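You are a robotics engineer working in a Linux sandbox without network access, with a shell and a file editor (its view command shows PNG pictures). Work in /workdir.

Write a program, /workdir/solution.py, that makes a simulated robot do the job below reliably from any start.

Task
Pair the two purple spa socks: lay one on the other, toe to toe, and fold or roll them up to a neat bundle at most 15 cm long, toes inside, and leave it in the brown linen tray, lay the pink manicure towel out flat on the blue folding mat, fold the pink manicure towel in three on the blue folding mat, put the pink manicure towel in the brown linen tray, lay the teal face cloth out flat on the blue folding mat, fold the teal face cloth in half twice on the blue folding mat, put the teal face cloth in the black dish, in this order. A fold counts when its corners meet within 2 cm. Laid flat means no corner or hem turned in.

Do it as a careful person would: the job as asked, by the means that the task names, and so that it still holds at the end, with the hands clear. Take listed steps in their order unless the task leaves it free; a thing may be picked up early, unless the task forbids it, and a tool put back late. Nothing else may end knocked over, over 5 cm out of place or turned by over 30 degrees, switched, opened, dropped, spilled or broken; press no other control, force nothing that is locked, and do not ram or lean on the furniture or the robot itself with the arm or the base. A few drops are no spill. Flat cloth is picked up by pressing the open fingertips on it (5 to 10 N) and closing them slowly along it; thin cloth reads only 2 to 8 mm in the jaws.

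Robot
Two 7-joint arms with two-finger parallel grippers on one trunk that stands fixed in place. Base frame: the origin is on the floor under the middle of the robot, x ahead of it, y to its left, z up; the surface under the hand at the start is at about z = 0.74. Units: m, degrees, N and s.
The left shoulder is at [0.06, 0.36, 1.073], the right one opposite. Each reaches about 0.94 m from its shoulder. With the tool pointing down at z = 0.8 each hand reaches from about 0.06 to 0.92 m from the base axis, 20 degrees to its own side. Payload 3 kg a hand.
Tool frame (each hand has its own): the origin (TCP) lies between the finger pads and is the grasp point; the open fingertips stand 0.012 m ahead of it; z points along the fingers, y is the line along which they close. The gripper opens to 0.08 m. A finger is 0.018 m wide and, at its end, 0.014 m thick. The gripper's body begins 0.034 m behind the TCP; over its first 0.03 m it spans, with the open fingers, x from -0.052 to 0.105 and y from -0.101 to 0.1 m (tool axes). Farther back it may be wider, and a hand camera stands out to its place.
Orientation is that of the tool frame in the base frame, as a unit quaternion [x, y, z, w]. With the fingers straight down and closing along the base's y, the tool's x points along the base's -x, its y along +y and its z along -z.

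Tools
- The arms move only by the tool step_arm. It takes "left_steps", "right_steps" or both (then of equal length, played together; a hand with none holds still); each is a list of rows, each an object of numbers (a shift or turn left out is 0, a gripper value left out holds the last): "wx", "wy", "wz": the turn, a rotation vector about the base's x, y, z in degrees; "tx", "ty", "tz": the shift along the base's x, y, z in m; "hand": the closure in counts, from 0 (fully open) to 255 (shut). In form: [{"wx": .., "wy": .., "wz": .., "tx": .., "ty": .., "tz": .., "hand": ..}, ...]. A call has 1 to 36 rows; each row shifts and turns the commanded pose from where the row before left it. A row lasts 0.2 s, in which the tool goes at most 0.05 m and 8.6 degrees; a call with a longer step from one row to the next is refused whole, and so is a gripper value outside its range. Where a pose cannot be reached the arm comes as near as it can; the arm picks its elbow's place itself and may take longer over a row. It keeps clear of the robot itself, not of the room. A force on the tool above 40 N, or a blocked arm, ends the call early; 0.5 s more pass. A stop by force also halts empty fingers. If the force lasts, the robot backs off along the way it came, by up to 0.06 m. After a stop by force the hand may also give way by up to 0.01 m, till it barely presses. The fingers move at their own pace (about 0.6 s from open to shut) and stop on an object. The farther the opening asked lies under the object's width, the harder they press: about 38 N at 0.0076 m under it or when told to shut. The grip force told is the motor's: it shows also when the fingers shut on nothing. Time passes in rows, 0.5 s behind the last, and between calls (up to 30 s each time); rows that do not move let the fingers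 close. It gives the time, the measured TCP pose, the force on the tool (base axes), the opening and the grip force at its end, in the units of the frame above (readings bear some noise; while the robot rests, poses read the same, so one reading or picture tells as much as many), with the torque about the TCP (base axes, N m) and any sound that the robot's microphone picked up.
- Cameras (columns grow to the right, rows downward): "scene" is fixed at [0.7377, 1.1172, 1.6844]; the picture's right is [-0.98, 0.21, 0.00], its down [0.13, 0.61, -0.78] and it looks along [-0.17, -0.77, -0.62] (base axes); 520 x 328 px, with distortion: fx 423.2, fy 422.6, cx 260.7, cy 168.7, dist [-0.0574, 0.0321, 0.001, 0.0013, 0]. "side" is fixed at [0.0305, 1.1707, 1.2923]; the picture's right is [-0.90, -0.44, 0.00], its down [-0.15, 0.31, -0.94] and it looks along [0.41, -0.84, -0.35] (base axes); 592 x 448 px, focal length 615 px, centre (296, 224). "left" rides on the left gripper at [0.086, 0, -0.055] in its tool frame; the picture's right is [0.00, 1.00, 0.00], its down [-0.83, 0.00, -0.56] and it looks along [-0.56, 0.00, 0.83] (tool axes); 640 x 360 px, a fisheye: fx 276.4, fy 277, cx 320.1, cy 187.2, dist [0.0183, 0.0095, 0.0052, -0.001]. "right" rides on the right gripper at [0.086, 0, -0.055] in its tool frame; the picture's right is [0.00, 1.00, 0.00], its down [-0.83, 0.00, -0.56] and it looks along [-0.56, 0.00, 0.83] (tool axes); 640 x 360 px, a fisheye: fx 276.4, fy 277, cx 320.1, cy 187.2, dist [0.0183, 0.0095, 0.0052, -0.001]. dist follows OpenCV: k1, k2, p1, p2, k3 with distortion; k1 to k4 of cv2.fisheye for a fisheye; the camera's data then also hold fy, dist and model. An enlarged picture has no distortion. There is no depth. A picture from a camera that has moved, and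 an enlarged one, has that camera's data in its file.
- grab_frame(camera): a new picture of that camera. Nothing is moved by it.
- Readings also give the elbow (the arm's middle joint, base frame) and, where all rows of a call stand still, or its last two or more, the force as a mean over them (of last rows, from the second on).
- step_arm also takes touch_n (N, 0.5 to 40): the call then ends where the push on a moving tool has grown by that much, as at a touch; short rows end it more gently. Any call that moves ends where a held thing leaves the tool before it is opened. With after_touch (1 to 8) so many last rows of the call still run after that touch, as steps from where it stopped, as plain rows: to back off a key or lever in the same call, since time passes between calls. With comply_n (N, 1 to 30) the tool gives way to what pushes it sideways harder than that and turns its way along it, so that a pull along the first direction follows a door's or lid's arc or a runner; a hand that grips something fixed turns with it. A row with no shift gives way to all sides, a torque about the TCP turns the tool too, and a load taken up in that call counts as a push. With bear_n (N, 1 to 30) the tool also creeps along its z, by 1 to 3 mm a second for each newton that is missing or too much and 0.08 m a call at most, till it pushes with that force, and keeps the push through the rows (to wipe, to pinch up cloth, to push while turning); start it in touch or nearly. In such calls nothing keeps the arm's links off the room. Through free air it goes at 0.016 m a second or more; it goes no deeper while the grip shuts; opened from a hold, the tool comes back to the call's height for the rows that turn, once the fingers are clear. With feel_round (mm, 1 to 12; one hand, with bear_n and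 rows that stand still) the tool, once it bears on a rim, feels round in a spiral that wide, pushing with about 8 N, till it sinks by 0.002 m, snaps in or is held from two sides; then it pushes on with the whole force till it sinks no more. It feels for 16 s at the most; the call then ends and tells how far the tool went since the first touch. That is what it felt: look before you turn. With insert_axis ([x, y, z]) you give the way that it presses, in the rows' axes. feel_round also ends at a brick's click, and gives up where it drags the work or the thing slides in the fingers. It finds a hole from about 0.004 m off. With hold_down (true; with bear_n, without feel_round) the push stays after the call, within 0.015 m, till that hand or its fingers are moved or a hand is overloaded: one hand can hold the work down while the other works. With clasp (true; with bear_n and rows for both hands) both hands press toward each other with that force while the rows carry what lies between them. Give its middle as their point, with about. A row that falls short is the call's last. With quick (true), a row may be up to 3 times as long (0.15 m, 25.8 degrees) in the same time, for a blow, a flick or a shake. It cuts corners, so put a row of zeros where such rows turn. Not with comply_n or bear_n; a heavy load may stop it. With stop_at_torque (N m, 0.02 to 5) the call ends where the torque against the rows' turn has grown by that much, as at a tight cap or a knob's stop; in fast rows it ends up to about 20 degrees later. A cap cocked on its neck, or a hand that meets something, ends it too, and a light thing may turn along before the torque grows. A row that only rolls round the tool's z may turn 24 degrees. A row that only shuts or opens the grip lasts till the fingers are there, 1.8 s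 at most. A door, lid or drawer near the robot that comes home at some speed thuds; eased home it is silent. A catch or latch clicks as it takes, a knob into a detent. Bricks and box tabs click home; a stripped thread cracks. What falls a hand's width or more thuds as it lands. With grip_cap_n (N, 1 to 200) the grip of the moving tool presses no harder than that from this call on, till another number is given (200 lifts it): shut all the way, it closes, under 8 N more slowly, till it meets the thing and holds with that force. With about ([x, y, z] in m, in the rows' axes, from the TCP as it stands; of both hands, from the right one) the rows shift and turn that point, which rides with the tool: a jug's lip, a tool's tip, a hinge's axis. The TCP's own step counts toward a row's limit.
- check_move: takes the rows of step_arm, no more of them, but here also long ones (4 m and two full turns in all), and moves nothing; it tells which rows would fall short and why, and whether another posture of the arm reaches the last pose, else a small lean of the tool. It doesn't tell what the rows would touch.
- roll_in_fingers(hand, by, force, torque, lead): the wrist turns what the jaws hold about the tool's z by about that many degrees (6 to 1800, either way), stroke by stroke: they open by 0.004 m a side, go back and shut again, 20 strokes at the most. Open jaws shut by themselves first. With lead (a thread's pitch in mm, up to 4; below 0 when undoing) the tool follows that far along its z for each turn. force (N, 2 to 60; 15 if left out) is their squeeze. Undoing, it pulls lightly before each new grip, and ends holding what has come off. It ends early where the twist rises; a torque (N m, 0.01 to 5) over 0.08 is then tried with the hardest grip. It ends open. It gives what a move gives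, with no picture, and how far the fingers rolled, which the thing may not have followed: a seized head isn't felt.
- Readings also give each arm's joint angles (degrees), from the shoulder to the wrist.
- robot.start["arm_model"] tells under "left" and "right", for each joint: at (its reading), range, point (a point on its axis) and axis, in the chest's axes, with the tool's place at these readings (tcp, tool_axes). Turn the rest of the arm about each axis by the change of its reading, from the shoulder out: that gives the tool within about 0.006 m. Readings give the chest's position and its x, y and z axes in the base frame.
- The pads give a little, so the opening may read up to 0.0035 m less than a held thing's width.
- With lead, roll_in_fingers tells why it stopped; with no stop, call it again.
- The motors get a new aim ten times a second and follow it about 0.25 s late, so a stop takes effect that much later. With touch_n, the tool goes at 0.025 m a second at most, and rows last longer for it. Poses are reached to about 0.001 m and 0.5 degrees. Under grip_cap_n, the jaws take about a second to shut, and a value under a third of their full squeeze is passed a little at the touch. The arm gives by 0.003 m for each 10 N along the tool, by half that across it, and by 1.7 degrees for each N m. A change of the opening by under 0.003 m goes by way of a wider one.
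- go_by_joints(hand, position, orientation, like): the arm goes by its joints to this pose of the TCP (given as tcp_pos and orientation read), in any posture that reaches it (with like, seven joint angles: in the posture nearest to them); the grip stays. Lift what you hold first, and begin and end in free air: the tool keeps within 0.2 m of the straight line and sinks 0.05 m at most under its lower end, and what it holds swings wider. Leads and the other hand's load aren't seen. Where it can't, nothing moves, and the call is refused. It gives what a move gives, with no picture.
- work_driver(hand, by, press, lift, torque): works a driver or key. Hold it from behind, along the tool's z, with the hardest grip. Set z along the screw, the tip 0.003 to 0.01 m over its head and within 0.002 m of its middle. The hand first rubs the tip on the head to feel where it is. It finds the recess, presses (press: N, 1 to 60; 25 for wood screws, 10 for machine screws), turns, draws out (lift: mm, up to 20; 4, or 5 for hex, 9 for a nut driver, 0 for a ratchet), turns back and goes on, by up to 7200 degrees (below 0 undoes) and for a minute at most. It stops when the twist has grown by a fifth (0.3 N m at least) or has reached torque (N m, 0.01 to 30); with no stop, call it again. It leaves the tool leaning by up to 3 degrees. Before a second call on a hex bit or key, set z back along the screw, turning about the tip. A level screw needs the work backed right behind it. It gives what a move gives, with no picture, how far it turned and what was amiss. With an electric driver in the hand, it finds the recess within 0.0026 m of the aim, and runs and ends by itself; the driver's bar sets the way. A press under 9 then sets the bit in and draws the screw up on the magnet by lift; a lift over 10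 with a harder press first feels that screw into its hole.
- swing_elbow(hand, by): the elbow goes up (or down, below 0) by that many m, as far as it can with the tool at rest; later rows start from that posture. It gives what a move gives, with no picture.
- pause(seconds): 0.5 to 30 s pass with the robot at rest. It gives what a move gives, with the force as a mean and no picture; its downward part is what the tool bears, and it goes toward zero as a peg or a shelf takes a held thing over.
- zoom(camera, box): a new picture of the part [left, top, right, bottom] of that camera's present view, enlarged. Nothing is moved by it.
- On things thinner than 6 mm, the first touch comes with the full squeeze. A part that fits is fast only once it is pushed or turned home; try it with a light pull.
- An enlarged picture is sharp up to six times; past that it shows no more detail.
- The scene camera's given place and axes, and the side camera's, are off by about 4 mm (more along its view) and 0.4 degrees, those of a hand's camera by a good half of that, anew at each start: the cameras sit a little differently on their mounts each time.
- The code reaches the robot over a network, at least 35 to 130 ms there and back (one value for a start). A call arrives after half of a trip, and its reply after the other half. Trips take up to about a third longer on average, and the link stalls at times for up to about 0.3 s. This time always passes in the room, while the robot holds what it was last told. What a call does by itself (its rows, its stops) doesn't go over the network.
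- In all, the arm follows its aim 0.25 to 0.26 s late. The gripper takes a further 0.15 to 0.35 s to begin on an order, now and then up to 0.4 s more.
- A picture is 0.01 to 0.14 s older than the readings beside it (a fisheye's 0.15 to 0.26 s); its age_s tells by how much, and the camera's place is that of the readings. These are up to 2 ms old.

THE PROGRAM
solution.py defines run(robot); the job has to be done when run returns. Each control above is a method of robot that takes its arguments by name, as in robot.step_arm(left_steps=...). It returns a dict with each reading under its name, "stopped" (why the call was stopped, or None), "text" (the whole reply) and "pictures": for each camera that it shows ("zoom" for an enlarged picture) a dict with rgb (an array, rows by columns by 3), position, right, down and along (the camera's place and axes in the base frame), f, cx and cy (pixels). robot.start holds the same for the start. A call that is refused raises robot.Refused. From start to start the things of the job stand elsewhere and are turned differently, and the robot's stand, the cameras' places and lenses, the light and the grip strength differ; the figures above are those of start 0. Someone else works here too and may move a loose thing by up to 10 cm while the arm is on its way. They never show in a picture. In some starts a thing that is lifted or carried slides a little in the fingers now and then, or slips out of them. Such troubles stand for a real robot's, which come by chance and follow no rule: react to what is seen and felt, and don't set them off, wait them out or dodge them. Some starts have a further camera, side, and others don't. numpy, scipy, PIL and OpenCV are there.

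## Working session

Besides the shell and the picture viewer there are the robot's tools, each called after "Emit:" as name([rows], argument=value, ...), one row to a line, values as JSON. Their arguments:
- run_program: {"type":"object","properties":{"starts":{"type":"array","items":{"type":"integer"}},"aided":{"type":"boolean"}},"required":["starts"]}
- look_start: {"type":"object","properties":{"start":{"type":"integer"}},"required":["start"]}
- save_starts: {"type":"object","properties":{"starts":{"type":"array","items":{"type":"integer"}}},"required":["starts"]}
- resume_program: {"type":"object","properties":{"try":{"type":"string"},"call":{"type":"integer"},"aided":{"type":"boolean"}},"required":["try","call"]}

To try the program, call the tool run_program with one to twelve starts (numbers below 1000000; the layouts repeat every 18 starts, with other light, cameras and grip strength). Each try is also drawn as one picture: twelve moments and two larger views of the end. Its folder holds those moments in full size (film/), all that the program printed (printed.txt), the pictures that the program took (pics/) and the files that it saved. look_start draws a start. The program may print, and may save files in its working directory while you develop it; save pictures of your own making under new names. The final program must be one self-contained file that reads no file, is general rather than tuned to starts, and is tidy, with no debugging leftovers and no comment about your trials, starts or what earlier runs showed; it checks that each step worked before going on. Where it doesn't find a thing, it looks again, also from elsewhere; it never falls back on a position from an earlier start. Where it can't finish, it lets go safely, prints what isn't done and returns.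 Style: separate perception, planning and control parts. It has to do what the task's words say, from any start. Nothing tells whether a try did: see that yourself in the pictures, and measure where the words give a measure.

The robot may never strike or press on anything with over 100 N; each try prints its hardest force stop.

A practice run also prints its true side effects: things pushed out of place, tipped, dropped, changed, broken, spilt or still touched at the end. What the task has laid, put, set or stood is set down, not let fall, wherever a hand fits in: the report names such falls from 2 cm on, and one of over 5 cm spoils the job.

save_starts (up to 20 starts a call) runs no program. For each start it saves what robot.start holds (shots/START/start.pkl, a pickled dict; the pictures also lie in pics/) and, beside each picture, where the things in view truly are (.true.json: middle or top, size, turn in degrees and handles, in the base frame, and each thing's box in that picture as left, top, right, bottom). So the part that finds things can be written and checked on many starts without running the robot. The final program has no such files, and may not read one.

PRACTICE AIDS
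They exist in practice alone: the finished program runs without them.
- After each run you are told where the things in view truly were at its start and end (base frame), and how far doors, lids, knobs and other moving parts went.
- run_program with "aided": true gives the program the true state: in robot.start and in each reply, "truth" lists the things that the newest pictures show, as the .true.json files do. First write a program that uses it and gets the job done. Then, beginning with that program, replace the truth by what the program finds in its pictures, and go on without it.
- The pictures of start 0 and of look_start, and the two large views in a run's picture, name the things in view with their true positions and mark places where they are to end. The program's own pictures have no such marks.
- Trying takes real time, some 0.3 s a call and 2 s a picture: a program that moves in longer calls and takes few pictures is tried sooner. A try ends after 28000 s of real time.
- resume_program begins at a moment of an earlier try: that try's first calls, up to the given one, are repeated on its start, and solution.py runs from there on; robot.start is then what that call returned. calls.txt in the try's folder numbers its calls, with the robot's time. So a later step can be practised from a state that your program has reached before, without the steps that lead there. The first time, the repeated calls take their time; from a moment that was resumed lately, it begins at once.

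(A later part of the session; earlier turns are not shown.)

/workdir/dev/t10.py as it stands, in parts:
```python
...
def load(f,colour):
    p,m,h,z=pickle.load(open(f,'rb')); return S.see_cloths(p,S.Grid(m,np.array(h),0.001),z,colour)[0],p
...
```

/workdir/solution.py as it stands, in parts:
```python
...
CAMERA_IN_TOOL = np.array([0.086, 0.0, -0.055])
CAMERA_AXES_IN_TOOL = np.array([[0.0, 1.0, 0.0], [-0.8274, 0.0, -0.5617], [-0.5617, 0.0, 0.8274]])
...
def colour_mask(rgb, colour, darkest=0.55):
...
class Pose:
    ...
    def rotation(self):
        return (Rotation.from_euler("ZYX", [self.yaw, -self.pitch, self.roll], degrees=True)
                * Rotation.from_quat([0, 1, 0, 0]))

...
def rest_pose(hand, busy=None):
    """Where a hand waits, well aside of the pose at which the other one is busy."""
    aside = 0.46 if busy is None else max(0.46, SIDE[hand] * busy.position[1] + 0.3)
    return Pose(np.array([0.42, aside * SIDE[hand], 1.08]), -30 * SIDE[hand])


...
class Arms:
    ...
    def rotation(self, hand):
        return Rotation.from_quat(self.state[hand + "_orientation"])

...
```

```bash
cd /workdir; cat dev/p3_control.py; cat dev/devlib.py
```

```text
# ======================================================================== control

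MOST_ROWS = 36


class Unfinished(Exception):
    """A step of the job that could not be done."""


def closure(opening):
    return int(round(255 * np.clip(1 - opening / FULL_OPENING, 0, 1)))


def shift_row(shift):
    return dict(zip(("tx", "ty", "tz"), map(float, shift)))


def rows_along(poses, most_turn=8.55):
    """The shifts and turns that lead from each pose to the next."""
    rows = []
    for before, after in zip(poses, poses[1:]):
        turn = (after.rotation * before.rotation.inv()).as_rotvec(degrees=True)
        turn *= min(1.0, most_turn / (np.linalg.norm(turn) + 1e-9))
        rows.append(dict(shift_row(after.position - before.position), **dict(zip(("wx", "wy", "wz"), map(float, turn)))))
    return rows


class Arms:
    """Moves the two hands through poses and works their grippers."""

    def __init__(self, robot):
        self.robot = robot
        self.state = dict(robot.start)
        self.home_joints = {hand: list(robot.start[hand + "_joint angles"]) for hand in HANDS}
        _D["arms"] = self  # DEV

    def position(self, hand):
        return np.array(self.state[hand + "_tcp_pos"], float)

    def rotation(self, hand):
        return Rotation.from_quat(self.state[hand + "_orientation"])

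    def opening(self, hand):
        return self.state[hand + "_opening"]

    def push(self, hand):
        return self.state[hand + "_wrist_force"][2]

    def holds(self, hand):
        return 0.0009 < self.opening(hand) < 0.045 and self.state[hand + "_grip_force"] > 2

    def span(self):
        return dist(self.position("left"), self.position("right"))

    def pose(self, hand):
        """The pose that the arm is told to hold: where it is, less what it gives under a push."""
        give = 0.0003 * self.push(hand) if self.push(hand) > 2.5 else 0.0
        return Pose.of(self.position(hand) - [0, 0, give], self.rotation(hand), hand)

    def elbow_lean(self, hand):
        """How far the elbow is to the side of the upright plane through shoulder and wrist."""
        wrist = self.position(hand) - self.rotation(hand).apply([0, 0, 0.207]) - SHOULDER[hand]
        return abs(cross(unit(wrist[:2]), (self.state[hand + "_elbow"] - SHOULDER[hand])[:2]))

    def _step(self, rows, **options):
        reply = self.robot.step_arm(**{hand + "_steps": r for hand, r in rows.items()}, **options)
        self.state.update(reply)
        if reply["stopped"] and "as was asked" not in reply["stopped"]: note("stopped:", reply["stopped"][:130])  # DEV
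        trace(self)  # DEV
        return not reply["stopped"]

    def _from_here(self, paths):
        return {hand: [self.pose(hand)] + (path if isinstance(path, list) else [path]) for hand, path in paths.items()}

    def can_follow(self, paths):
        """Whether the arms would get through these poses."""
        paths = self._from_here(paths)
        rows = {hand + "_steps": rows_along([paths[hand][0]] + track, 180)
                for hand, track in interpolate(paths, 0.12, 30).items()}
        try:
            reply = self.robot.check_move(**rows)
        except self.robot.Refused:
            note("check refused")  # DEV
            return False
        if "every row" not in reply["text"]: note("check", reply["text"][:150], len(next(iter(rows.values()))))  # DEV
        return not any("would fall short" in key for key in reply)

    def move(self, paths, speed=0.24, opening=None, settle=0, within=0.01, **options):
        """Take each hand through its poses, in step with the other; True if all arrive."""
        paths = self._from_here(paths)
        rows = {hand: rows_along([paths[hand][0]] + track) + [{}] * settle
                for hand, track in interpolate(paths, speed * ROW_TIME).items()}
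        for hand, width in (opening or {}).items():
            rows[hand][0]["hand"] = closure(width)
        for first in range(0, len(next(iter(rows.values()))), MOST_ROWS):
            if not self._step({hand: r[first:first + MOST_ROWS] for hand, r in rows.items()}, **options):
                return False

        def arrived():
            return all(dist(self.position(hand), path[-1].position) < within for hand, path in paths.items())

        if not arrived():
            self._step({hand: [{}] * 2 for hand in paths})
            note("lag", {h: (self.position(h) - p[-1].position).round(3) for h, p in paths.items()}, {h: (p[-1].as_vector().round(2), round(stretch(h, p[-1]), 3)) for h, p in paths.items()})  # DEV
        return arrived()

    def route(self, poses):
        """Paths over the things on the table to these poses; a hand with none goes to rest."""
        crowded = dist(self.position("left")[:2], self.position("right")[:2]) < 0.38
        paths = {}
        for hand in HANDS:
            here, there = self.pose(hand), poses.get(hand) or rest_pose(hand, poses.get(OTHER[hand]))
            first, last = (pose.at_height(max(pose.position[2], TRAVEL_Z)) for pose in (here, there))
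            stops = [first] + [first.shifted([0.03, 0.12 * SIDE[hand], 0.03])] * crowded
            stops += [stops[-1].towards(last, 0.5), last]
            paths[hand] = [within_reach(hand, pose) for pose in stops] + [there]
        return paths

    def travel(self, poses, opening=None, settle=0):
        """Go to these poses with empty hands; if the arms get stuck, try again from rest."""
        if self.move(self.route(poses), opening=opening, settle=settle):
            return True
        self.withdraw()
        return self.move(self.route(poses), opening=opening, settle=settle)

    def withdraw(self):
        """Bring the hands to rest one at a time, by the joints where the straight way is barred."""
        for hand in HANDS + HANDS:
            rest = rest_pose(hand)
            if dist(self.position(hand), rest.position) < 0.01:
                continue
            path = {hand: self.route({})[hand]}
            if self.can_follow(path) and self.move(path):
                continue
            self.lift([hand], max(TRAVEL_Z - self.position(hand)[2], 0.01))
            self._go_by_joints(hand, rest)

    def _go_by_joints(self, hand, pose):
        """Go to a pose in free air, in the posture nearest to the one at the start."""
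        with suppress(self.robot.Refused):
            self.state.update(self.robot.go_by_joints(hand=hand, position=pose.position.tolist(),
                                                      orientation=pose.rotation.as_quat().tolist(),
                                                      like=self.home_joints[hand]))
        note("by joints", hand, self.state[hand + "_joint angles"], round(self.elbow_lean(hand), 3))  # DEV

    def straighten(self):
        """Bring an elbow that has drifted to the side upright again, and untwist the upper arm."""
        for hand in HANDS:
            if self.elbow_lean(hand) > 0.11 and abs(self.state[hand + "_joint angles"][2]) < 85:
                note("elbow", hand, round(self.elbow_lean(hand), 3), self.state[hand + "_joint angles"])  # DEV
                with suppress(self.robot.Refused):
                    self.state.update(self.robot.swing_elbow(hand=hand, by=0.25))
            if abs(self.state[hand + "_joint angles"][2]) >= 85:
                note("twisted", hand, round(self.elbow_lean(hand), 3), self.state[hand + "_joint angles"])  # DEV
                self._go_by_joints(hand, self.pose(hand))

    def lift(self, hands, by=0.06):
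        return self.move(hover({hand: self.pose(hand) for hand in hands}, by))

    def open_jaws(self, hands, opening, shift, rows):
        """Open the jaws evenly while the hands shift."""
        return self._step({hand: [dict(shift_row(np.asarray(shift) / rows), hand=closure(width))
                                  for width in np.linspace(self.opening(hand), opening, rows + 1)[1:]] for hand in hands})

    def press(self, hands, force):
        """Creep down till the fingertips bear on what lies under them; False if an arm is stopped."""
        for rows in (6, 5, 5, 5):
            if not self._step({hand: [{}] * rows for hand in hands}, bear_n=force):
                return False
            if all(self.push(hand) > 0.6 * force for hand in hands):
                break
        return True

    def pinch(self, grips):
        """Press the open fingertips on the cloth and sweep the outer ones up to the inner ones."""
        force = max(grip.force for grip in grips.values())
        if not self.press(grips, force):
            return False
        steps = {}
        for hand, grip in grips.items():
            poses, widths = zip(*grip.closing(self.pose(hand), self.opening(hand)))
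            rows = rows_along((self.pose(hand),) + poses)
            steps[hand] = [dict(row, hand=closure(width)) for row, width in zip(rows, widths)]
        if not self._step(steps, bear_n=force) or any(self.state[hand + "_grip_force"] < 15 for hand in grips):
            self._step({hand: [{"hand": closure(0.0)}] * 2 for hand in grips})
        note("pinch", {h: (round(float(self.position(h)[2]), 4), self.opening(h), self.state[h + "_grip_force"], self.push(h)) for h in grips})  # DEV
        return all(self.holds(hand) for hand in grips)

    def pull_taut(self, widest):
        """Draw the two hands apart till the cloth between them is taut."""
        apart = unit(self.position("left") - self.position("right"))
        count = int(np.clip((widest - self.span()) / 0.006, 1, MOST_ROWS - 1))
        self._step({hand: [shift_row(apart * step * SIDE[hand]) for step in [0.003] * count + [-0.004]] for hand in HANDS},
                   touch_n=3.0, after_touch=1)

    def carry(self, paths, speed, settle=0):
        """Move with cloth in the hands; if that fails, set it down and return False."""
        if self.move(paths, speed, settle=settle, within=0.035) and all(self.holds(hand) for hand in paths):
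            return True
        self.set_down(list(paths))
        return False

    def set_down(self, hands):
        """Lower what the hands hold till it lies on something, and let go."""
        if any(self.holds(hand) for hand in hands):
            for height, options in ((0.83, {}), (0.775, {"touch_n": 4.0})):
                self.move({hand: within_reach(hand, self.pose(hand).at_height(min(height, self.position(hand)[2] - 0.001)))
                           for hand in hands}, 0.15, **options)
        self.let_go(hands)

    def finish(self):
        """Set down whatever is still held and bring the hands clear of everything."""
        with suppress(self.robot.Refused):
            holding = [hand for hand in HANDS if self.holds(hand)]
            if holding:
                self.set_down(holding)
            self.withdraw()

    def let_go(self, hands, opening=0.045):
        if not self.open_jaws(hands, opening, [0, 0, 0.004], 3):
            self._step({hand: [{"hand": closure(opening)}] for hand in hands})
        self.lift(hands)

    def smooth_off(self, hands, way, opening):
        """Let go with the fingertips on the cloth, so that the outer one smooths the pinched end out."""
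        self._step({hand: [{}] * 3 for hand in hands}, bear_n=3.0)
        self.open_jaws(hands, opening, at(way * (opening / 2 - 0.003), 0), 4)
        self.lift(hands)

    def slip_off(self, hands, way, by=0.045, opening=0.06, rise=0.0):
        """Let go just above the table while moving on, so that the hem runs out of the fingers."""
        self.open_jaws(hands, opening, at(way * by, rise), 5)
        self.move({hand: self.pose(hand).shifted(at(way * 0.004, 0.002)) for hand in hands}, settle=1)
        self.lift(hands, 0.05)

    def sweep_off(self, hands, way):
        """Let go of a folded flap and brush its edge over, that way."""
        self.open_jaws(hands, 0.05, at(way * 0.015, 0.003), 3)
        self.move({hand: [within_reach(hand, self.pose(hand).shifted(at(way * ahead, up)), 6.0)
                          for ahead, up in ((0.008, 0.012), (0.045, 0.018), (0.05, 0.07))] for hand in hands}, 0.1)


class Eyes:
    """Takes the hands' cameras to the things and remembers where they were seen."""

    SEARCH = [np.array(place) for place in ((0.45, -0.2), (0.75, -0.2), (0.5, 0.35), (0.75, 0.2), (0.45, -0.5),
                                            (0.75, -0.5), (0.35, 0.1), (0.75, 0.5))]

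    def __init__(self, robot, arms):
        self.robot, self.arms = robot, arms
        self.lenses = {}
        self.offsets = dict.fromkeys(HANDS, 0.0)
        self.dazzled = set()    # the hands whose cameras have washed a cloth out
        self.windows = {}       # for each thing the middle and the half size of the place to look at
        self.fixtures = {}      # the outlines of the mat, the tray and the dish

    @property
    def mat(self):
        return self.fixtures.get(MAT)

    @property
    def containers(self):
        return [shape for thing, shape in self.fixtures.items() if thing is not MAT]

    def _picture(self, hand, box=None):
        if box is None:
            picture = self.lenses[hand] = self.robot.grab_frame(camera=hand)["pictures"][hand]
        else:
            reply = self.robot.zoom(camera=hand, box=box)
            picture = reply["pictures"]["zoom"]
            _D["truth"] = reply.get("truth")  # DEV
        return dict(picture, position=picture["position"] - picture["along"] * self.offsets[hand] / picture["along"][2])

    def _close_picture(self, hand, points):
        """An enlarged picture from a hand's camera that takes in these points."""
        position, rotation = self.arms.position(hand), self.arms.rotation(hand)
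        axes = rotation.apply(CAMERA_AXES_IN_TOOL)
        lens = dict(self.lenses.get(hand) or self._picture(hand), position=position + rotation.apply(CAMERA_IN_TOOL),
                    right=axes[0], down=axes[1], along=axes[2])
        u, v = project(lens, points)
        rows, cols = lens["rgb"].shape[:2]
        return self._picture(hand, [int(np.clip(u.min(), 0, cols - 40)), int(np.clip(v.min(), 0, rows - 40)),
                                    int(np.clip(u.max(), 40, cols)), int(np.clip(v.max(), 40, rows))])

    def _go_and_look(self, hand, pose):
        self.arms.travel({hand: pose}, opening={hand: FULL_OPENING}, settle=3)

    def _lookout(self, place):
        """The hand that is to look at a place: the other one if the nearer one's camera is too bright."""
        hand = nearer_hand(place + Y * 0.22)
        return OTHER[hand] if self.dazzled == {hand} and self.mat.clearance(place) > 0 else hand

    def _look_at(self, hand, middle, half, z):
        """Look down on a part of the table from two places. A wide picture is less bright than an enlarged one."""
        grid = Grid(middle, half, 0.001)
        border = grid.points(z)[::20, ::20].reshape(-1, 3)
        poses = view_poses(hand, middle, float(np.clip(max(half[0] / 0.46, half[1] / 0.7), 0.28, 0.5)))
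        pictures = []
        for pose in poses:
            self._go_and_look(hand, pose)
            pictures.insert(0, self._picture(hand) if self.dazzled == set(HANDS) else self._close_picture(hand, border))
        self.arms.straighten()
        return grid, pictures

    def expect(self, thing, points, margin=0.05):
        """Note that a thing should now lie around these points."""
        low, high = np.min(points, 0), np.max(points, 0)
        self.windows[thing] = (low + high) / 2, np.minimum((high - low) / 2 + margin, [0.23, 0.34])

    def locate(self, thing):
        """Find a thing in a wide picture from above: where it was last seen, or else all over the table."""
        places = ([self.windows[thing][0]] if thing in self.windows else []) + self.SEARCH
        recentred = 0
        while places:
            place = places.pop(0)
            hand = nearer_hand(place)
            self._go_and_look(hand, view_poses(hand, place, 0.48)[1])
            picture, shapes = self._picture(hand), []
            dump("wide", picture)  # DEV
            for other in THINGS:
                if other is not thing and other in self.windows:
                    continue
                found = find_thing(picture, other, self.mat)[:2 if other is SOCKS else 1]
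                if len(found) == 2 and dist(found[0].middle, found[1].middle) > 0.6:    # too far apart for one view
                    found = [min(found, key=lambda shape: shape.middle[1])]
                if found and (other is MAT or self.mat is not None):
                    if other.rigid:
                        self.fixtures[other] = found[0]
                    self.expect(other, np.vstack([shape.box for shape in found]), 0.06)
                    shapes = found if other is thing else shapes
            if shapes and thing.rigid and dist(shapes[0].centre, place) > 0.2 and recentred < 2:
                places.insert(0, shapes[0].centre)
                recentred += 1
            elif shapes:
                return shapes[0]
        raise Unfinished("the " + thing.name + " could not be found")

    def find_mat(self):
        """Find the mat, and use it to tell how high the hands' cameras really are."""
        self.locate(MAT)
        for hand in reversed(HANDS):
            grid, pictures = self._look_at(hand, self.mat.centre, np.array([0.2, 0.29]), MAT_Z)
            self.offsets[hand] += camera_offset(pictures, grid)
            note("offset", hand, self.offsets[hand], self.mat.centre, self.mat.length, self.mat.width)  # DEV

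    def watch(self, thing):
        """The cloths of a thing seen from close by, the largest first."""
        cloths = []
        for attempt in range(5):
            if thing not in self.windows or (attempt and not cloths):
                self.locate(thing)
            hand = self._lookout(self.windows[thing][0])
            grid, pictures = self._look_at(hand, *self.windows[thing], thing.z)
            if hand not in self.dazzled and any(is_washed_out(picture, self.mat) for picture in pictures):
                note("dazzled", hand)  # DEV
                self.dazzled.add(hand)
                return self.watch(thing)
            dump(thing.colour, (pictures, *self.windows[thing], thing.z))  # DEV
            cloths = see_cloths(pictures, grid, thing.z, thing.colour)
            whole = all(cloth.whole for cloth in cloths)
            if cloths:
                self.expect(thing, np.vstack([cloth.shape.outline for cloth in cloths]), 0.045 if whole else 0.09)
                if (whole and cloths[0].is_measured) or attempt == 4:
                    report(thing, cloths)  # DEV
                    return cloths
            note("cut off")  # DEV
        raise Unfinished("the " + thing.name + " could not be seen")

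    def shift_of(self, hand, thing, points):
        """How far a thing has been moved, as a hand just above it sees it."""
        picture = self._picture(hand)
        shift = displacement(picture, thing, points, self.mat)
        if thing.rigid or shift.any(): dump("near" + thing.colour, (picture, points))  # DEV
        return shift


import os, time, pickle, traceback
_D={'n':0,'arms':None,'t0':time.time()}
def note(*a):
    ar=_D['arms']
    with open('log.txt','a') as f:
        print('[%.0f|%.0fs]'%(ar.state['clock'] if ar else 0,time.time()-_D['t0']),*a,file=f)
def keep(tag,rgb):
    _D['n']+=1; cv2.imwrite('m%03d_%s.png'%(_D['n'],tag),np.ascontiguousarray(rgb[...,::-1])); note('pic',_D['n'],tag)
def dump(tag,obj):
    _D['d']=_D.get('d',0)+1; _D['lastd']=_D['d']
    pickle.dump(obj,open('d%03d_%s.pkl'%(_D['d'],tag),'wb'))
def startno():
    import re
    return int(re.findall(r'start(\d+)',os.getcwd())[-1])
def spy(cam,P,rad,tag=None):
    ar=_D['arms']; P=np.array(P,float)
    if cam not in _D: _D[cam]=ar.robot.grab_frame(camera=cam)['pictures'][cam]
    c=_D[cam]; u,v=project(c,P); a=c['f']*rad/dist(P,c['position']); H,W=c['rgb'].shape[:2]
    try: keep(tag or cam,ar.robot.zoom(camera=cam,box=[int(max(0,u-a)),int(max(0,v-a)),int(min(W,u+a)),int(min(H,v+a))])['pictures']['zoom']['rgb'])
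    except Exception as e: note('spy failed',e)
def truth(name):
    return [t for t in (_D['arms'].state.get('truth') or []) if name in t['name']]
np.set_printoptions(precision=4,suppress=True,linewidth=200)
def heat(h,lo,hi):
    im=cv2.applyColorMap(np.uint8(np.clip((np.nan_to_num(h,nan=lo)-lo)/(hi-lo),0,1)*255),cv2.COLORMAP_TURBO)[...,::-1].copy(); im[np.isnan(h)]=0; return im
def draw_cloth(cloth,corners=(),marks=()):
    im=cloth.rgb.copy(); g=cloth.shape.grid
    for c in corners:
        p=tuple(int(v) for v in g.to_cell(c.point)); cv2.circle(im,p,3,(255,255,0),1)
        cv2.putText(im,'%d/%d/%d'%(100*c.likeness,c.angle,1000*(c.height-MAT_Z)),(p[0]-25,p[1]-6),0,0.42,(255,255,255),1)
    for m in marks: cv2.circle(im,tuple(int(v) for v in g.to_cell(m[:2])),7,(0,255,0),2)
    h=cv2.resize(heat(cloth.heights,0.74,0.78),None,fx=1/3,fy=1/3,interpolation=cv2.INTER_AREA); im[:h.shape[0],:h.shape[1]][h.any(2)]=h[h.any(2)]
    return im
def ticket():
    import fcntl
    with open('/workdir/dev/ticket','r+') as f:
        fcntl.flock(f,fcntl.LOCK_EX); n=int(f.read() or 0); f.seek(0); f.write(str(n+1)); return n
V={}
def trace(arms):
    with open('trace.txt','a') as f:
        print('%.1f'%arms.state['clock'],*['%s %s lean %.2f %s'%(h[0],arms.pose(h).as_vector().round(2).tolist(),arms.elbow_lean(h),[round(j) for j in arms.state[h+'_joint angles']]) for h in HANDS],file=f)
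def true_corners(thing):
    return [np.array(t['corners']) for t in (_D.get('truth') or []) if t['name'][:12]==thing.name[:12] and 'corners' in t]
def report(thing,cloths):
    c=cloths[0]; im=draw_cloth(c); T=true_corners(thing)
    if not T and 'truth' in _D['arms'].robot.start:
        _D['truth']=_D['arms'].robot.grab_frame(camera=nearer_hand(c.shape.centre+Y*0.22)).get('truth'); T=true_corners(thing); note('truth by wide')
    for k,C in enumerate(T):
        for i,p in enumerate(C):
            q=c.eye[:2]+(p[:2]-c.eye[:2])*(c.eye[2]-c.z)/(c.eye[2]-p[2]); cv2.circle(im,tuple(int(v) for v in c.shape.grid.to_cell(q)),3,[(255,255,0),(255,0,0),(0,0,255),(255,255,255)][i if len(T)==1 else 3*k],-1)
    keep(thing.colour+'_'+_D.pop('tag','look'),im); _D['T']=T; note('dump',_D['lastd'])
    note('TRUE',thing.colour,[C.round(4).tolist() for C in T])
def tag(t): _D['tag']=t
def spread_of(C):
    C=np.array(C)[:,:2]; return round(float(np.linalg.norm(C[:,None]-C[None],axis=2).max()),4)
```

```bash
cd /workdir; python3 - <<'E'
from PIL import Image, ImageDraw
W=Image.new("RGB",(1500,1000))
for i,s in enumerate((98,92,90)):
    im=Image.open(f"runs/022_start{s}/film.png").crop((850,630,1100,880) if s!=90 else (800,630,1050,880)).resize((500,500),Image.LANCZOS); W.paste(im,(500*i,0))
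im=Image.open("runs/022_start99/film.png")
for i in range(10):
    x,y=(i%4)*320,(i//4)*200
    W.paste(im.crop((x+150,y+45,x+230,y+105)).resize((300,225),Image.LANCZOS),(300*(i%5),520+235*(i//5)))
W.save("v/a.png")
E
```

```text
(no output)
```

View /workdir/v/a.png

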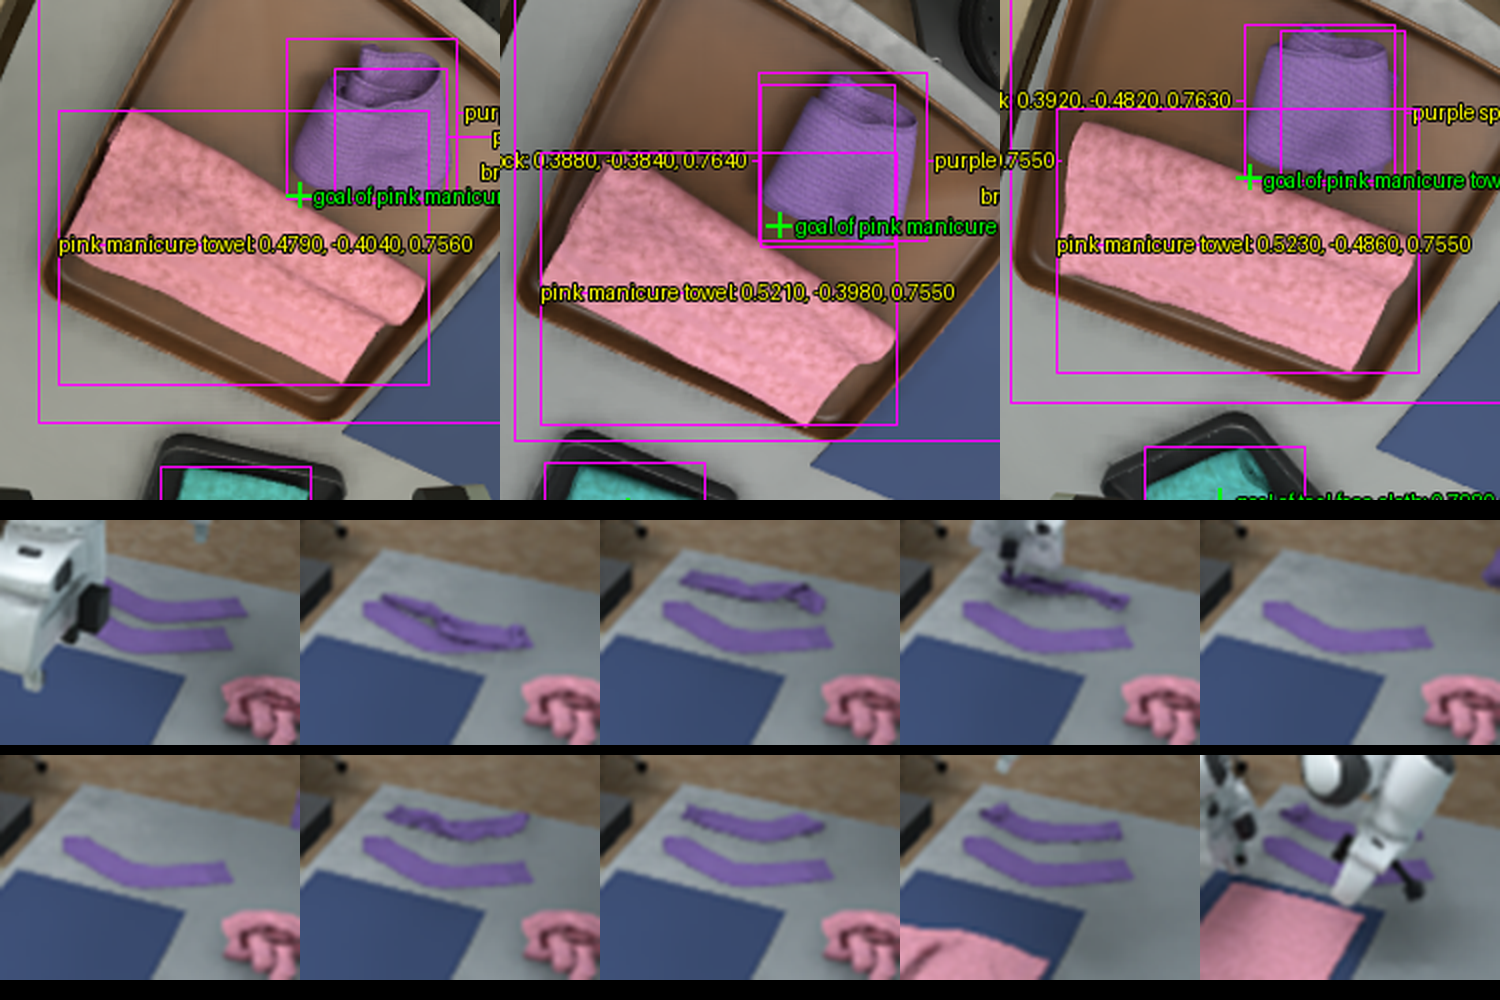

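View /workdir/runs/022_start98/film.png

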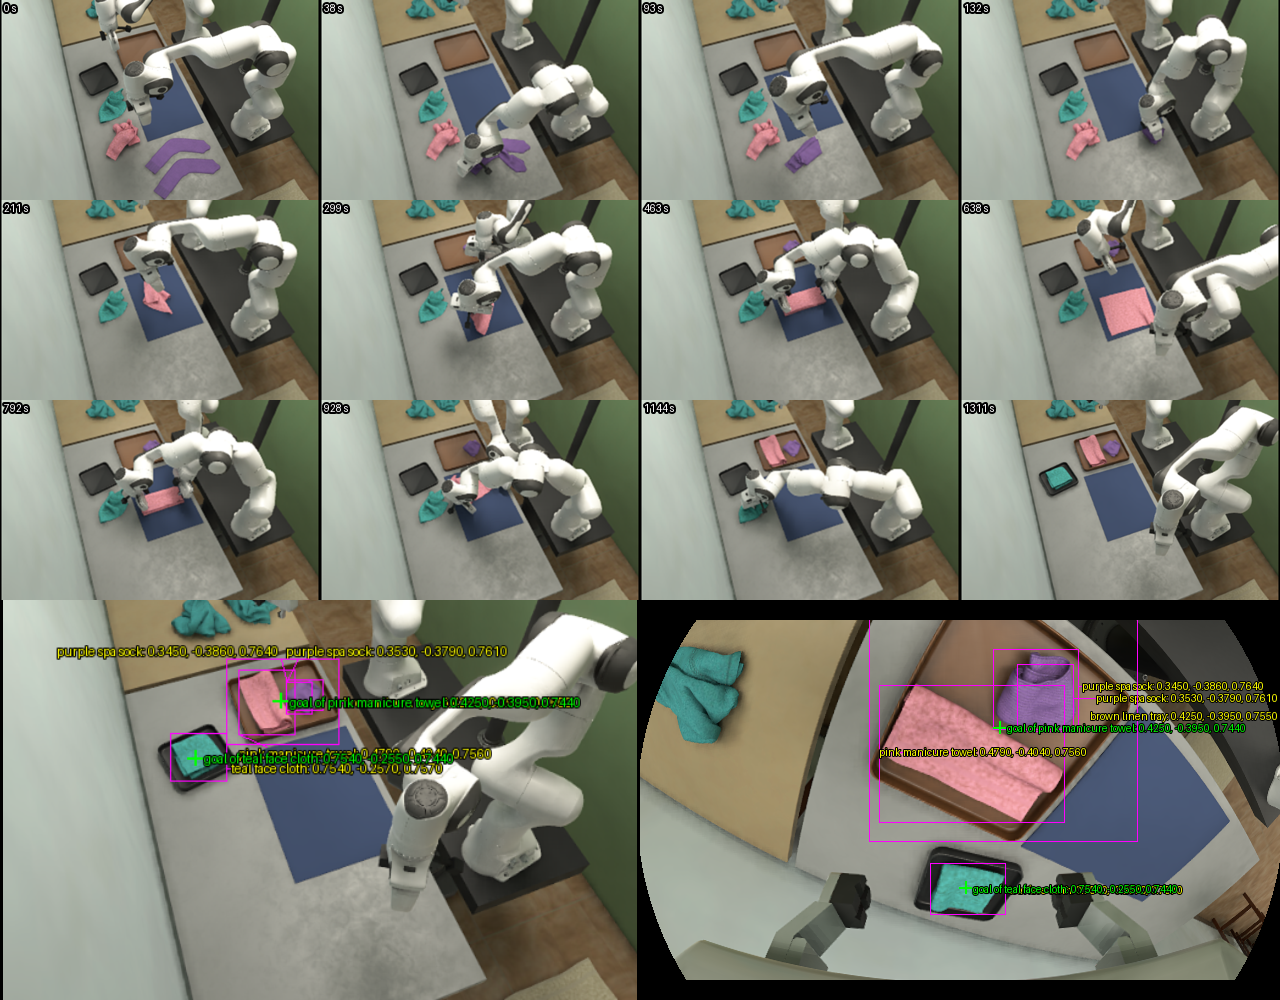

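Emit:
save_starts(starts=[99])

```text
shots/99: start.pkl, pics/000_scene.true.json, pics/000_right.true.json, pics/000_left.true.json, pics/000_side.true.json
```

```bash
cd /workdir; cat > dev/t60.py <<'E'
import sys,pickle; sys.path.insert(0,'/workdir')
from solution import *
from PIL import Image
st=pickle.load(open('/workdir/shots/99/start.pkl','rb')); pic=dict(st['pictures']['right'])
end=np.array(Image.open('/workdir/runs/022_start99/film.png').convert('RGB').crop((640,620,1280,980)))
P=rest_pose('right'); ax=P.rotation.apply(CAMERA_AXES_IN_TOOL)
pe=dict(pic,rgb=end,position=P.position+P.rotation.apply(CAMERA_IN_TOOL),right=ax[0],down=ax[1],along=ax[2])
rows=[]
for p in (pic,pe):
    rgb=p['rgb']; m=colour_mask(rgb,'brown'); 
    h,s,v=cv2.split(cv2.cvtColor(cv2.GaussianBlur(rgb,(3,3),0).astype(np.float32)/255,cv2.COLOR_RGB2HSV))
    rows.append(np.hstack([rgb,np.dstack([m*255]*3).astype(np.uint8)]))
    for pt in ((320,20),(350,60),(400,40),(380,120),(260,25),(440,40),(260,170),(215,100)):
        print(pt,rgb[pt[1],pt[0]],round(h[pt[1],pt[0]]),round(s[pt[1],pt[0]],2),round(v[pt[1],pt[0]],2))
Image.fromarray(np.vstack(rows)).save('/workdir/v/a.png')
E
python3 dev/t60.py
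```

```text
(320, 20) [82 60 42] 28 0.45 0.34
(350, 60) [ 62  80 119] 221 0.48 0.47
(400, 40) [ 63  81 122] 222 0.48 0.48
(380, 120) [136 150 155] 198 0.13 0.61
(260, 25) [136 113  99] 23 0.27 0.53
(440, 40) [ 62  82 122] 221 0.48 0.48
(260, 170) [46 52 54] 203 0.15 0.21
(215, 100) [81 61 45] 27 0.43 0.33
(320, 20) [118  98  84] 25 0.29 0.46
(350, 60) [118  99  87] 23 0.26 0.46
(400, 40) [131 113 103] 21 0.21 0.51
(380, 120) [234 234   0] 60 0.99 0.46
(260, 25) [99 86 77] 25 0.22 0.39
(440, 40) [63 44 30] 25 0.49 0.25
(260, 170) [70 47 28] 27 0.54 0.29
(215, 100) [196 138 158] 339 0.3 0.76
```

View /workdir/v/a.png

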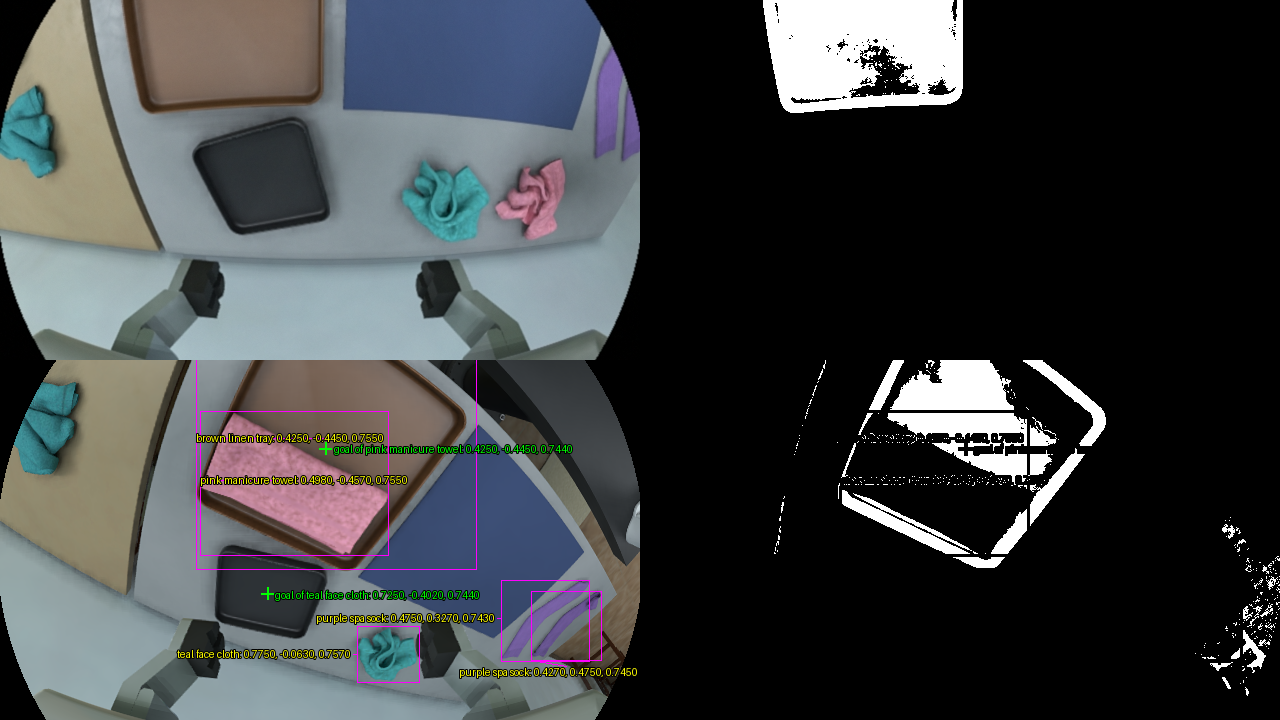

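```bash
cd /workdir; cat dev/r18.py; cat dev/r16.py; cat dev/mont2.py; cat dev/t52.py; ls runs/021_start88 | tr '\n' ' '; echo; ls runs/*/d*_wide.pkl | wc -l; for d in runs/021_*; do echo $d $(ls $d/*pairing*.png | wc -l); done
```

```text
_w=Task.watch
def _watch(self):
    if time.time()-_D['t0']>V.get('wall',4000): raise Unfinished('time cap')
    return _w(self)
Task.watch=_watch
_c=Grip.clears
Grip.clears=lambda s,c: V.get('norim') or _c(s,c)
VAR={'P':dict(inset=0.0,bite=0.066,scoop=8.0,stack=0.010,trail=0.04,low=0.020,slip=0.023),
     'Q':dict(inset=0.0,bite=0.08,scoop=6.0,stack=0.008,trail=0.03,low=0.016,slip=0.03),
     'R':dict(inset=0.01,bite=0.08,scoop=3.0,stack=0.0,trail=0.02,low=0.016,slip=0.03),
     'S':dict(inset=0.0,bite=0.056,scoop=8.0,stack=0.010,trail=0.05,low=0.024,slip=0.023)}
def stress(socks,eyes):
    V['norim']=1; sp=_D['spine']; sp=_D['spine']=turned(sp,socks.carry_bundle(eyes.fixtures[TRAY],sp)); V['norim']=0
    tag('stress'); socks.watch(); ok=socks.is_bundle(); note('STRESS',ok,'clear %.3f'%eyes.fixtures[TRAY].clearance(socks.cloths[0].surface[:,:2]).min()); return ok
def run(robot):
    s=startno(); k=[72,73,74,77,78,80,81,83,85,86,87,88].index(s); v='PQRS'[k%4]; V.update(VAR[v]); note('VARIANT',v)
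    try:
        arms=Arms(robot); eyes=Eyes(robot,arms); eyes.find_mat()
        socks=SockTask(arms,eyes)
        socks.perform(); note('SOCKS done')
        ok=stress(socks,eyes)
        if ok and k%3==0:
            c=socks.cloths[0]; sp=_D['spine']; heel,_=ends_along(c,sp)
            g=replace(top_grip(c,heel+sp*0.03,-sp),force=5.0); note('OPEN'); V['norim']=1
            socks.fold_over(g,heel+sp*0.18,sp,TABLE_Z+0.02,0.0); V['norim']=0; tag('opened'); socks.watch(); ok=socks.is_bundle()
        if not ok:
            ok=socks.is_within(0.24,0.14) and socks.fold_up(-_D['spine']); note('REFOLD',ok)
            if ok:
                note('RESTOW',socks.stow(_D['spine']))
                while stress(socks,eyes): pass
        note('RECOVERY'); eyes.locate(SOCKS); socks.perform(); note('SOCKS done again')
        while stress(socks,eyes): pass
    except Exception: note(traceback.format_exc())
    arms.finish(); note('END')
_w=Task.watch
def _watch(self):
    if self.arms.state['clock']>1900 or time.time()-_D['t0']>6300: raise Unfinished('time cap')
    return _w(self)
Task.watch=_watch
_run=run
def run(robot):
    try: _run(robot)
    except Exception: note(traceback.format_exc())
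    note('END')
import sys,glob,re,cv2,numpy as np
px,C=int(sys.argv[3]),int(sys.argv[4]); ims=[]; lim=int(sys.argv[5]) if len(sys.argv)>5 else 999
for run in sorted(sum((glob.glob('/workdir/runs/'+g) for g in sys.argv[1].split(',')),[])):
    fs=[f for f in sorted(glob.glob(run+'/m*.png')) if re.search(sys.argv[2],f.split('/')[-1])][:lim]
    for f in fs:
        im=cv2.imread(f); s=px/max(im.shape[:2]); im=cv2.resize(im,None,fx=s,fy=s,interpolation=cv2.INTER_AREA); o=np.zeros((px,px,3),np.uint8); o[:im.shape[0],:im.shape[1]]=im[:px,:px]
        cv2.putText(o,run.split('start')[1]+' '+re.sub('pink_|teal_|purple_','',f.split('/')[-1][1:-4]),(3,px-5),0,0.45,(0,255,255),1); ims.append(o)
ims+=[ims[0]*0]*(-len(ims)%C); cv2.imwrite('/workdir/v/a.png',np.vstack([np.hstack(ims[i:i+C]) for i in range(0,len(ims),C)]))
# corner spread on the mat after the last fold and after stowing
import sys,glob,pickle,re,numpy as np,cv2
A=sys.argv[:]; sys.argv=['x']; sys.path.insert(0,'/workdir/dev'); from vc import *
from solution import *
def load(f,colour):
    p,m,h,z=pickle.load(open(f,'rb')); c=S.see_cloths(p,S.Grid(m,np.array(h),0.001),z,colour)[0]; c.p=p; return c
ROT={'A':90,'a':90,'B':90,'C':0,'D':180}; colour=A[2]; ims=[]
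for run in sorted(sum((glob.glob('/workdir/runs/'+g) for g in A[1].split(',')),[])):
    it={int(re.match(r'\d+',l).group()):(f,l) for f,l in items(run,colour,'.')}; s=run.split('start')[1]; hist=[]; mode='C'; flat=None
    for l in open(run+'/log.txt'):
        m=re.search(r'CYCLE \d+ (\w)',l)
        if m: mode=m.group(1)
        m=re.search(r'pic (\d+) (pink|teal)',l)
        if m: cur=m.group(2)
        if m and cur==colour: hist.append(it[int(m.group(1))])
        if 'off place' in l and hist and cur==colour: flat=hist[-1][0]
        m=re.search(r'STOWED turn (-?\d+)',l)
        if m and hist and cur==colour and hist[-1][1].endswith('stowed') and (colour=='pink' or mode in 'Aa'):
            way=-Y if colour=='pink' else turned(Y,ROT[mode]); layers=1 if colour=='pink' else 2; W=Weave(load(flat,colour)); res=[]
            for (f,lab),turn in ((hist[-2],0),(hist[-1],int(m.group(1)))):
                c=load(f,colour); now=Outline(c.outline.facing(turned(way,turn)),0); ends=W.flap_ends(c,way,1/layers,now.corners[[3,2]])
                if ends is None: res.append(None); continue
                r=[round(1000*c.spread_at(now.corners[k],now.outward_at(k),e)) for e,k in zip(ends,(3,2))][:3-layers]; res.append(r)
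                for e,k,v in zip(ends,(3,2),r):
                    if turn and v>=int(A[3]):
                        px=220; g=S.Grid(now.corners[k],0.04,0.08/px); zz=c.level(30); im=crisp(S.rectify(c.p[0],g,zz)[0])[:px,:px].copy(); cv2.circle(im,tuple(int(x) for x in g.to_cell(e)),3,(255,0,0),-1); cv2.circle(im,tuple(int(x) for x in g.to_cell(e)),int(0.02/g.cell),(255,255,0),1)
                        d=unit(c.eye[:2]-now.corners[k])*dist(c.eye[:2],now.corners[k])*(zz-0.745)/(c.eye[2]-zz); cv2.line(im,(20,20),(20+int(d[1]/g.cell),20+int(d[0]/g.cell)),(0,255,0),2)
                        cv2.putText(im,'%s %s k%d %d'%(s,lab[:3],k,v),(3,px-5),0,0.45,(255,255,0),1); ims.append(im)
            print(run[-11:],mode,hist[-1][1],res,'| was',l.strip().split(']')[-2][-10:])
C=7; ims+=[ims[0]*0]*(-len(ims)%C); cv2.imwrite('/workdir/v/%s.png'%colour,np.vstack([np.hstack(ims[i:i+C]) for i in range(0,len(ims),C)])[...,::-1])
calls.txt d001_wide.pkl d007_wide.pkl d009_wide.pkl d010_nearbrown.pkl d012_wide.pkl d013_nearbrown.pkl d015_wide.pkl d017_wide.pkl d019_wide.pkl d021_wide.pkl d024_wide.pkl d026_wide.pkl d028_wide.pkl d030_wide.pkl d032_wide.pkl d034_wide.pkl d036_wide.pkl d038_wide.pkl d040_wide.pkl d042_wide.pkl film.png log.txt m001_purple_pairing.png m002_purple_pairing.png m003_purple_pairing.png m004_purple_half.png m005_purple_bundle.png m006_carried.png m007_purple_moved.png m008_carried.png m009_purple_moved.png m010_carried.png m011_purple_stress.png m012_purple_pairing.png m013_purple_pairing.png m014_purple_pairing.png m015_purple_pairing.png m016_purple_half.png m017_purple_pairing.png m018_purple_pairing.png m019_purple_pairing.png m020_purple_pairing.png m021_purple_pairing.png m022_purple_pairing.png m023_purple_pairing.png m024_purple_pairing.png m025_purple_pairing.png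 printed.txt solution.py trace.txt 
896
runs/021_start72 6
runs/021_start73 11
runs/021_start74 20
runs/021_start77 6
runs/021_start78 16
runs/021_start80 14
runs/021_start81 5
runs/021_start83 16
runs/021_start85 13
runs/021_start86 8
runs/021_start87 6
runs/021_start88 16
```

```bash
cd /workdir; python3 dev/mont2.py 021_start74,021_start78,021_start80,021_start83,021_start85,021_start88 'm0[1-9]\d_purple_pairing' 180 10; grep -h "socks \[" runs/021_start74/log.txt runs/021_start78/log.txt | cut -c1-120 | head -40
```

```text
[22|48s] socks [(0.0286, 0.7474), (0.0286, 0.7476)] 2
[45|159s] socks [(0.0403, 0.751)] 0
[67|293s] socks [(0.0299, 0.7532)] 1
[288|3112s] socks [(0.0164, 0.792)] 0
[309|3156s] socks [(0.0166, 0.7929)] 0
[329|3200s] socks [(0.0166, 0.792)] 0
[352|3303s] socks [(0.0171, 0.7905)] 0
[373|3373s] socks [(0.0173, 0.7905)] 0
[394|3413s] socks [(0.0172, 0.7908)] 0
[415|3450s] socks [(0.0173, 0.7894)] 0
[435|3491s] socks [(0.0172, 0.79)] 0
[456|3529s] socks [(0.0173, 0.7917)] 0
[477|3601s] socks [(0.0173, 0.791)] 0
[498|3676s] socks [(0.0174, 0.7915)] 0
[519|3716s] socks [(0.0174, 0.7902)] 0
[539|3761s] socks [(0.0174, 0.7922)] 0
[560|3802s] socks [(0.0176, 0.7912)] 0
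[580|3882s] socks [(0.0181, 0.7895)] 0
[601|3953s] socks [(0.0183, 0.7883)] 0
[621|4000s] socks [(0.0183, 0.7896)] 0
[18|46s] socks [(0.0285, 0.7463), (0.0285, 0.7467)] 2
[40|164s] socks [(0.0385, 0.7491)] 0
[63|330s] socks [(0.0311, 0.7511)] 1
[199|2013s] socks [(0.0114, 0.7763)] 0
[229|2299s] socks [(0.0247, 0.7594)] 0
[266|2516s] socks [(0.0239, 0.755)] 0
[308|2758s] socks [(0.0279, 0.7539)] 0
[340|2925s] socks [(0.0291, 0.7543)] 0
[376|3078s] socks [(0.034, 0.7533)] 0
[407|3194s] socks [(0.0326, 0.7553)] 0
[438|3327s] socks [(0.0324, 0.7523)] 0
[474|3455s] socks [(0.0185, 0.7518), (0.0142, 0.7544)] 1
[508|3565s] socks [(0.0211, 0.7495), (0.0185, 0.7517)] 1
[545|3681s] socks [(0.0203, 0.7511), (0.0185, 0.753)] 1
[582|3803s] socks [(0.0202, 0.7519), (0.0184, 0.7533)] 1
[619|3928s] socks [(0.0199, 0.7513), (0.0185, 0.7523)] 1
```

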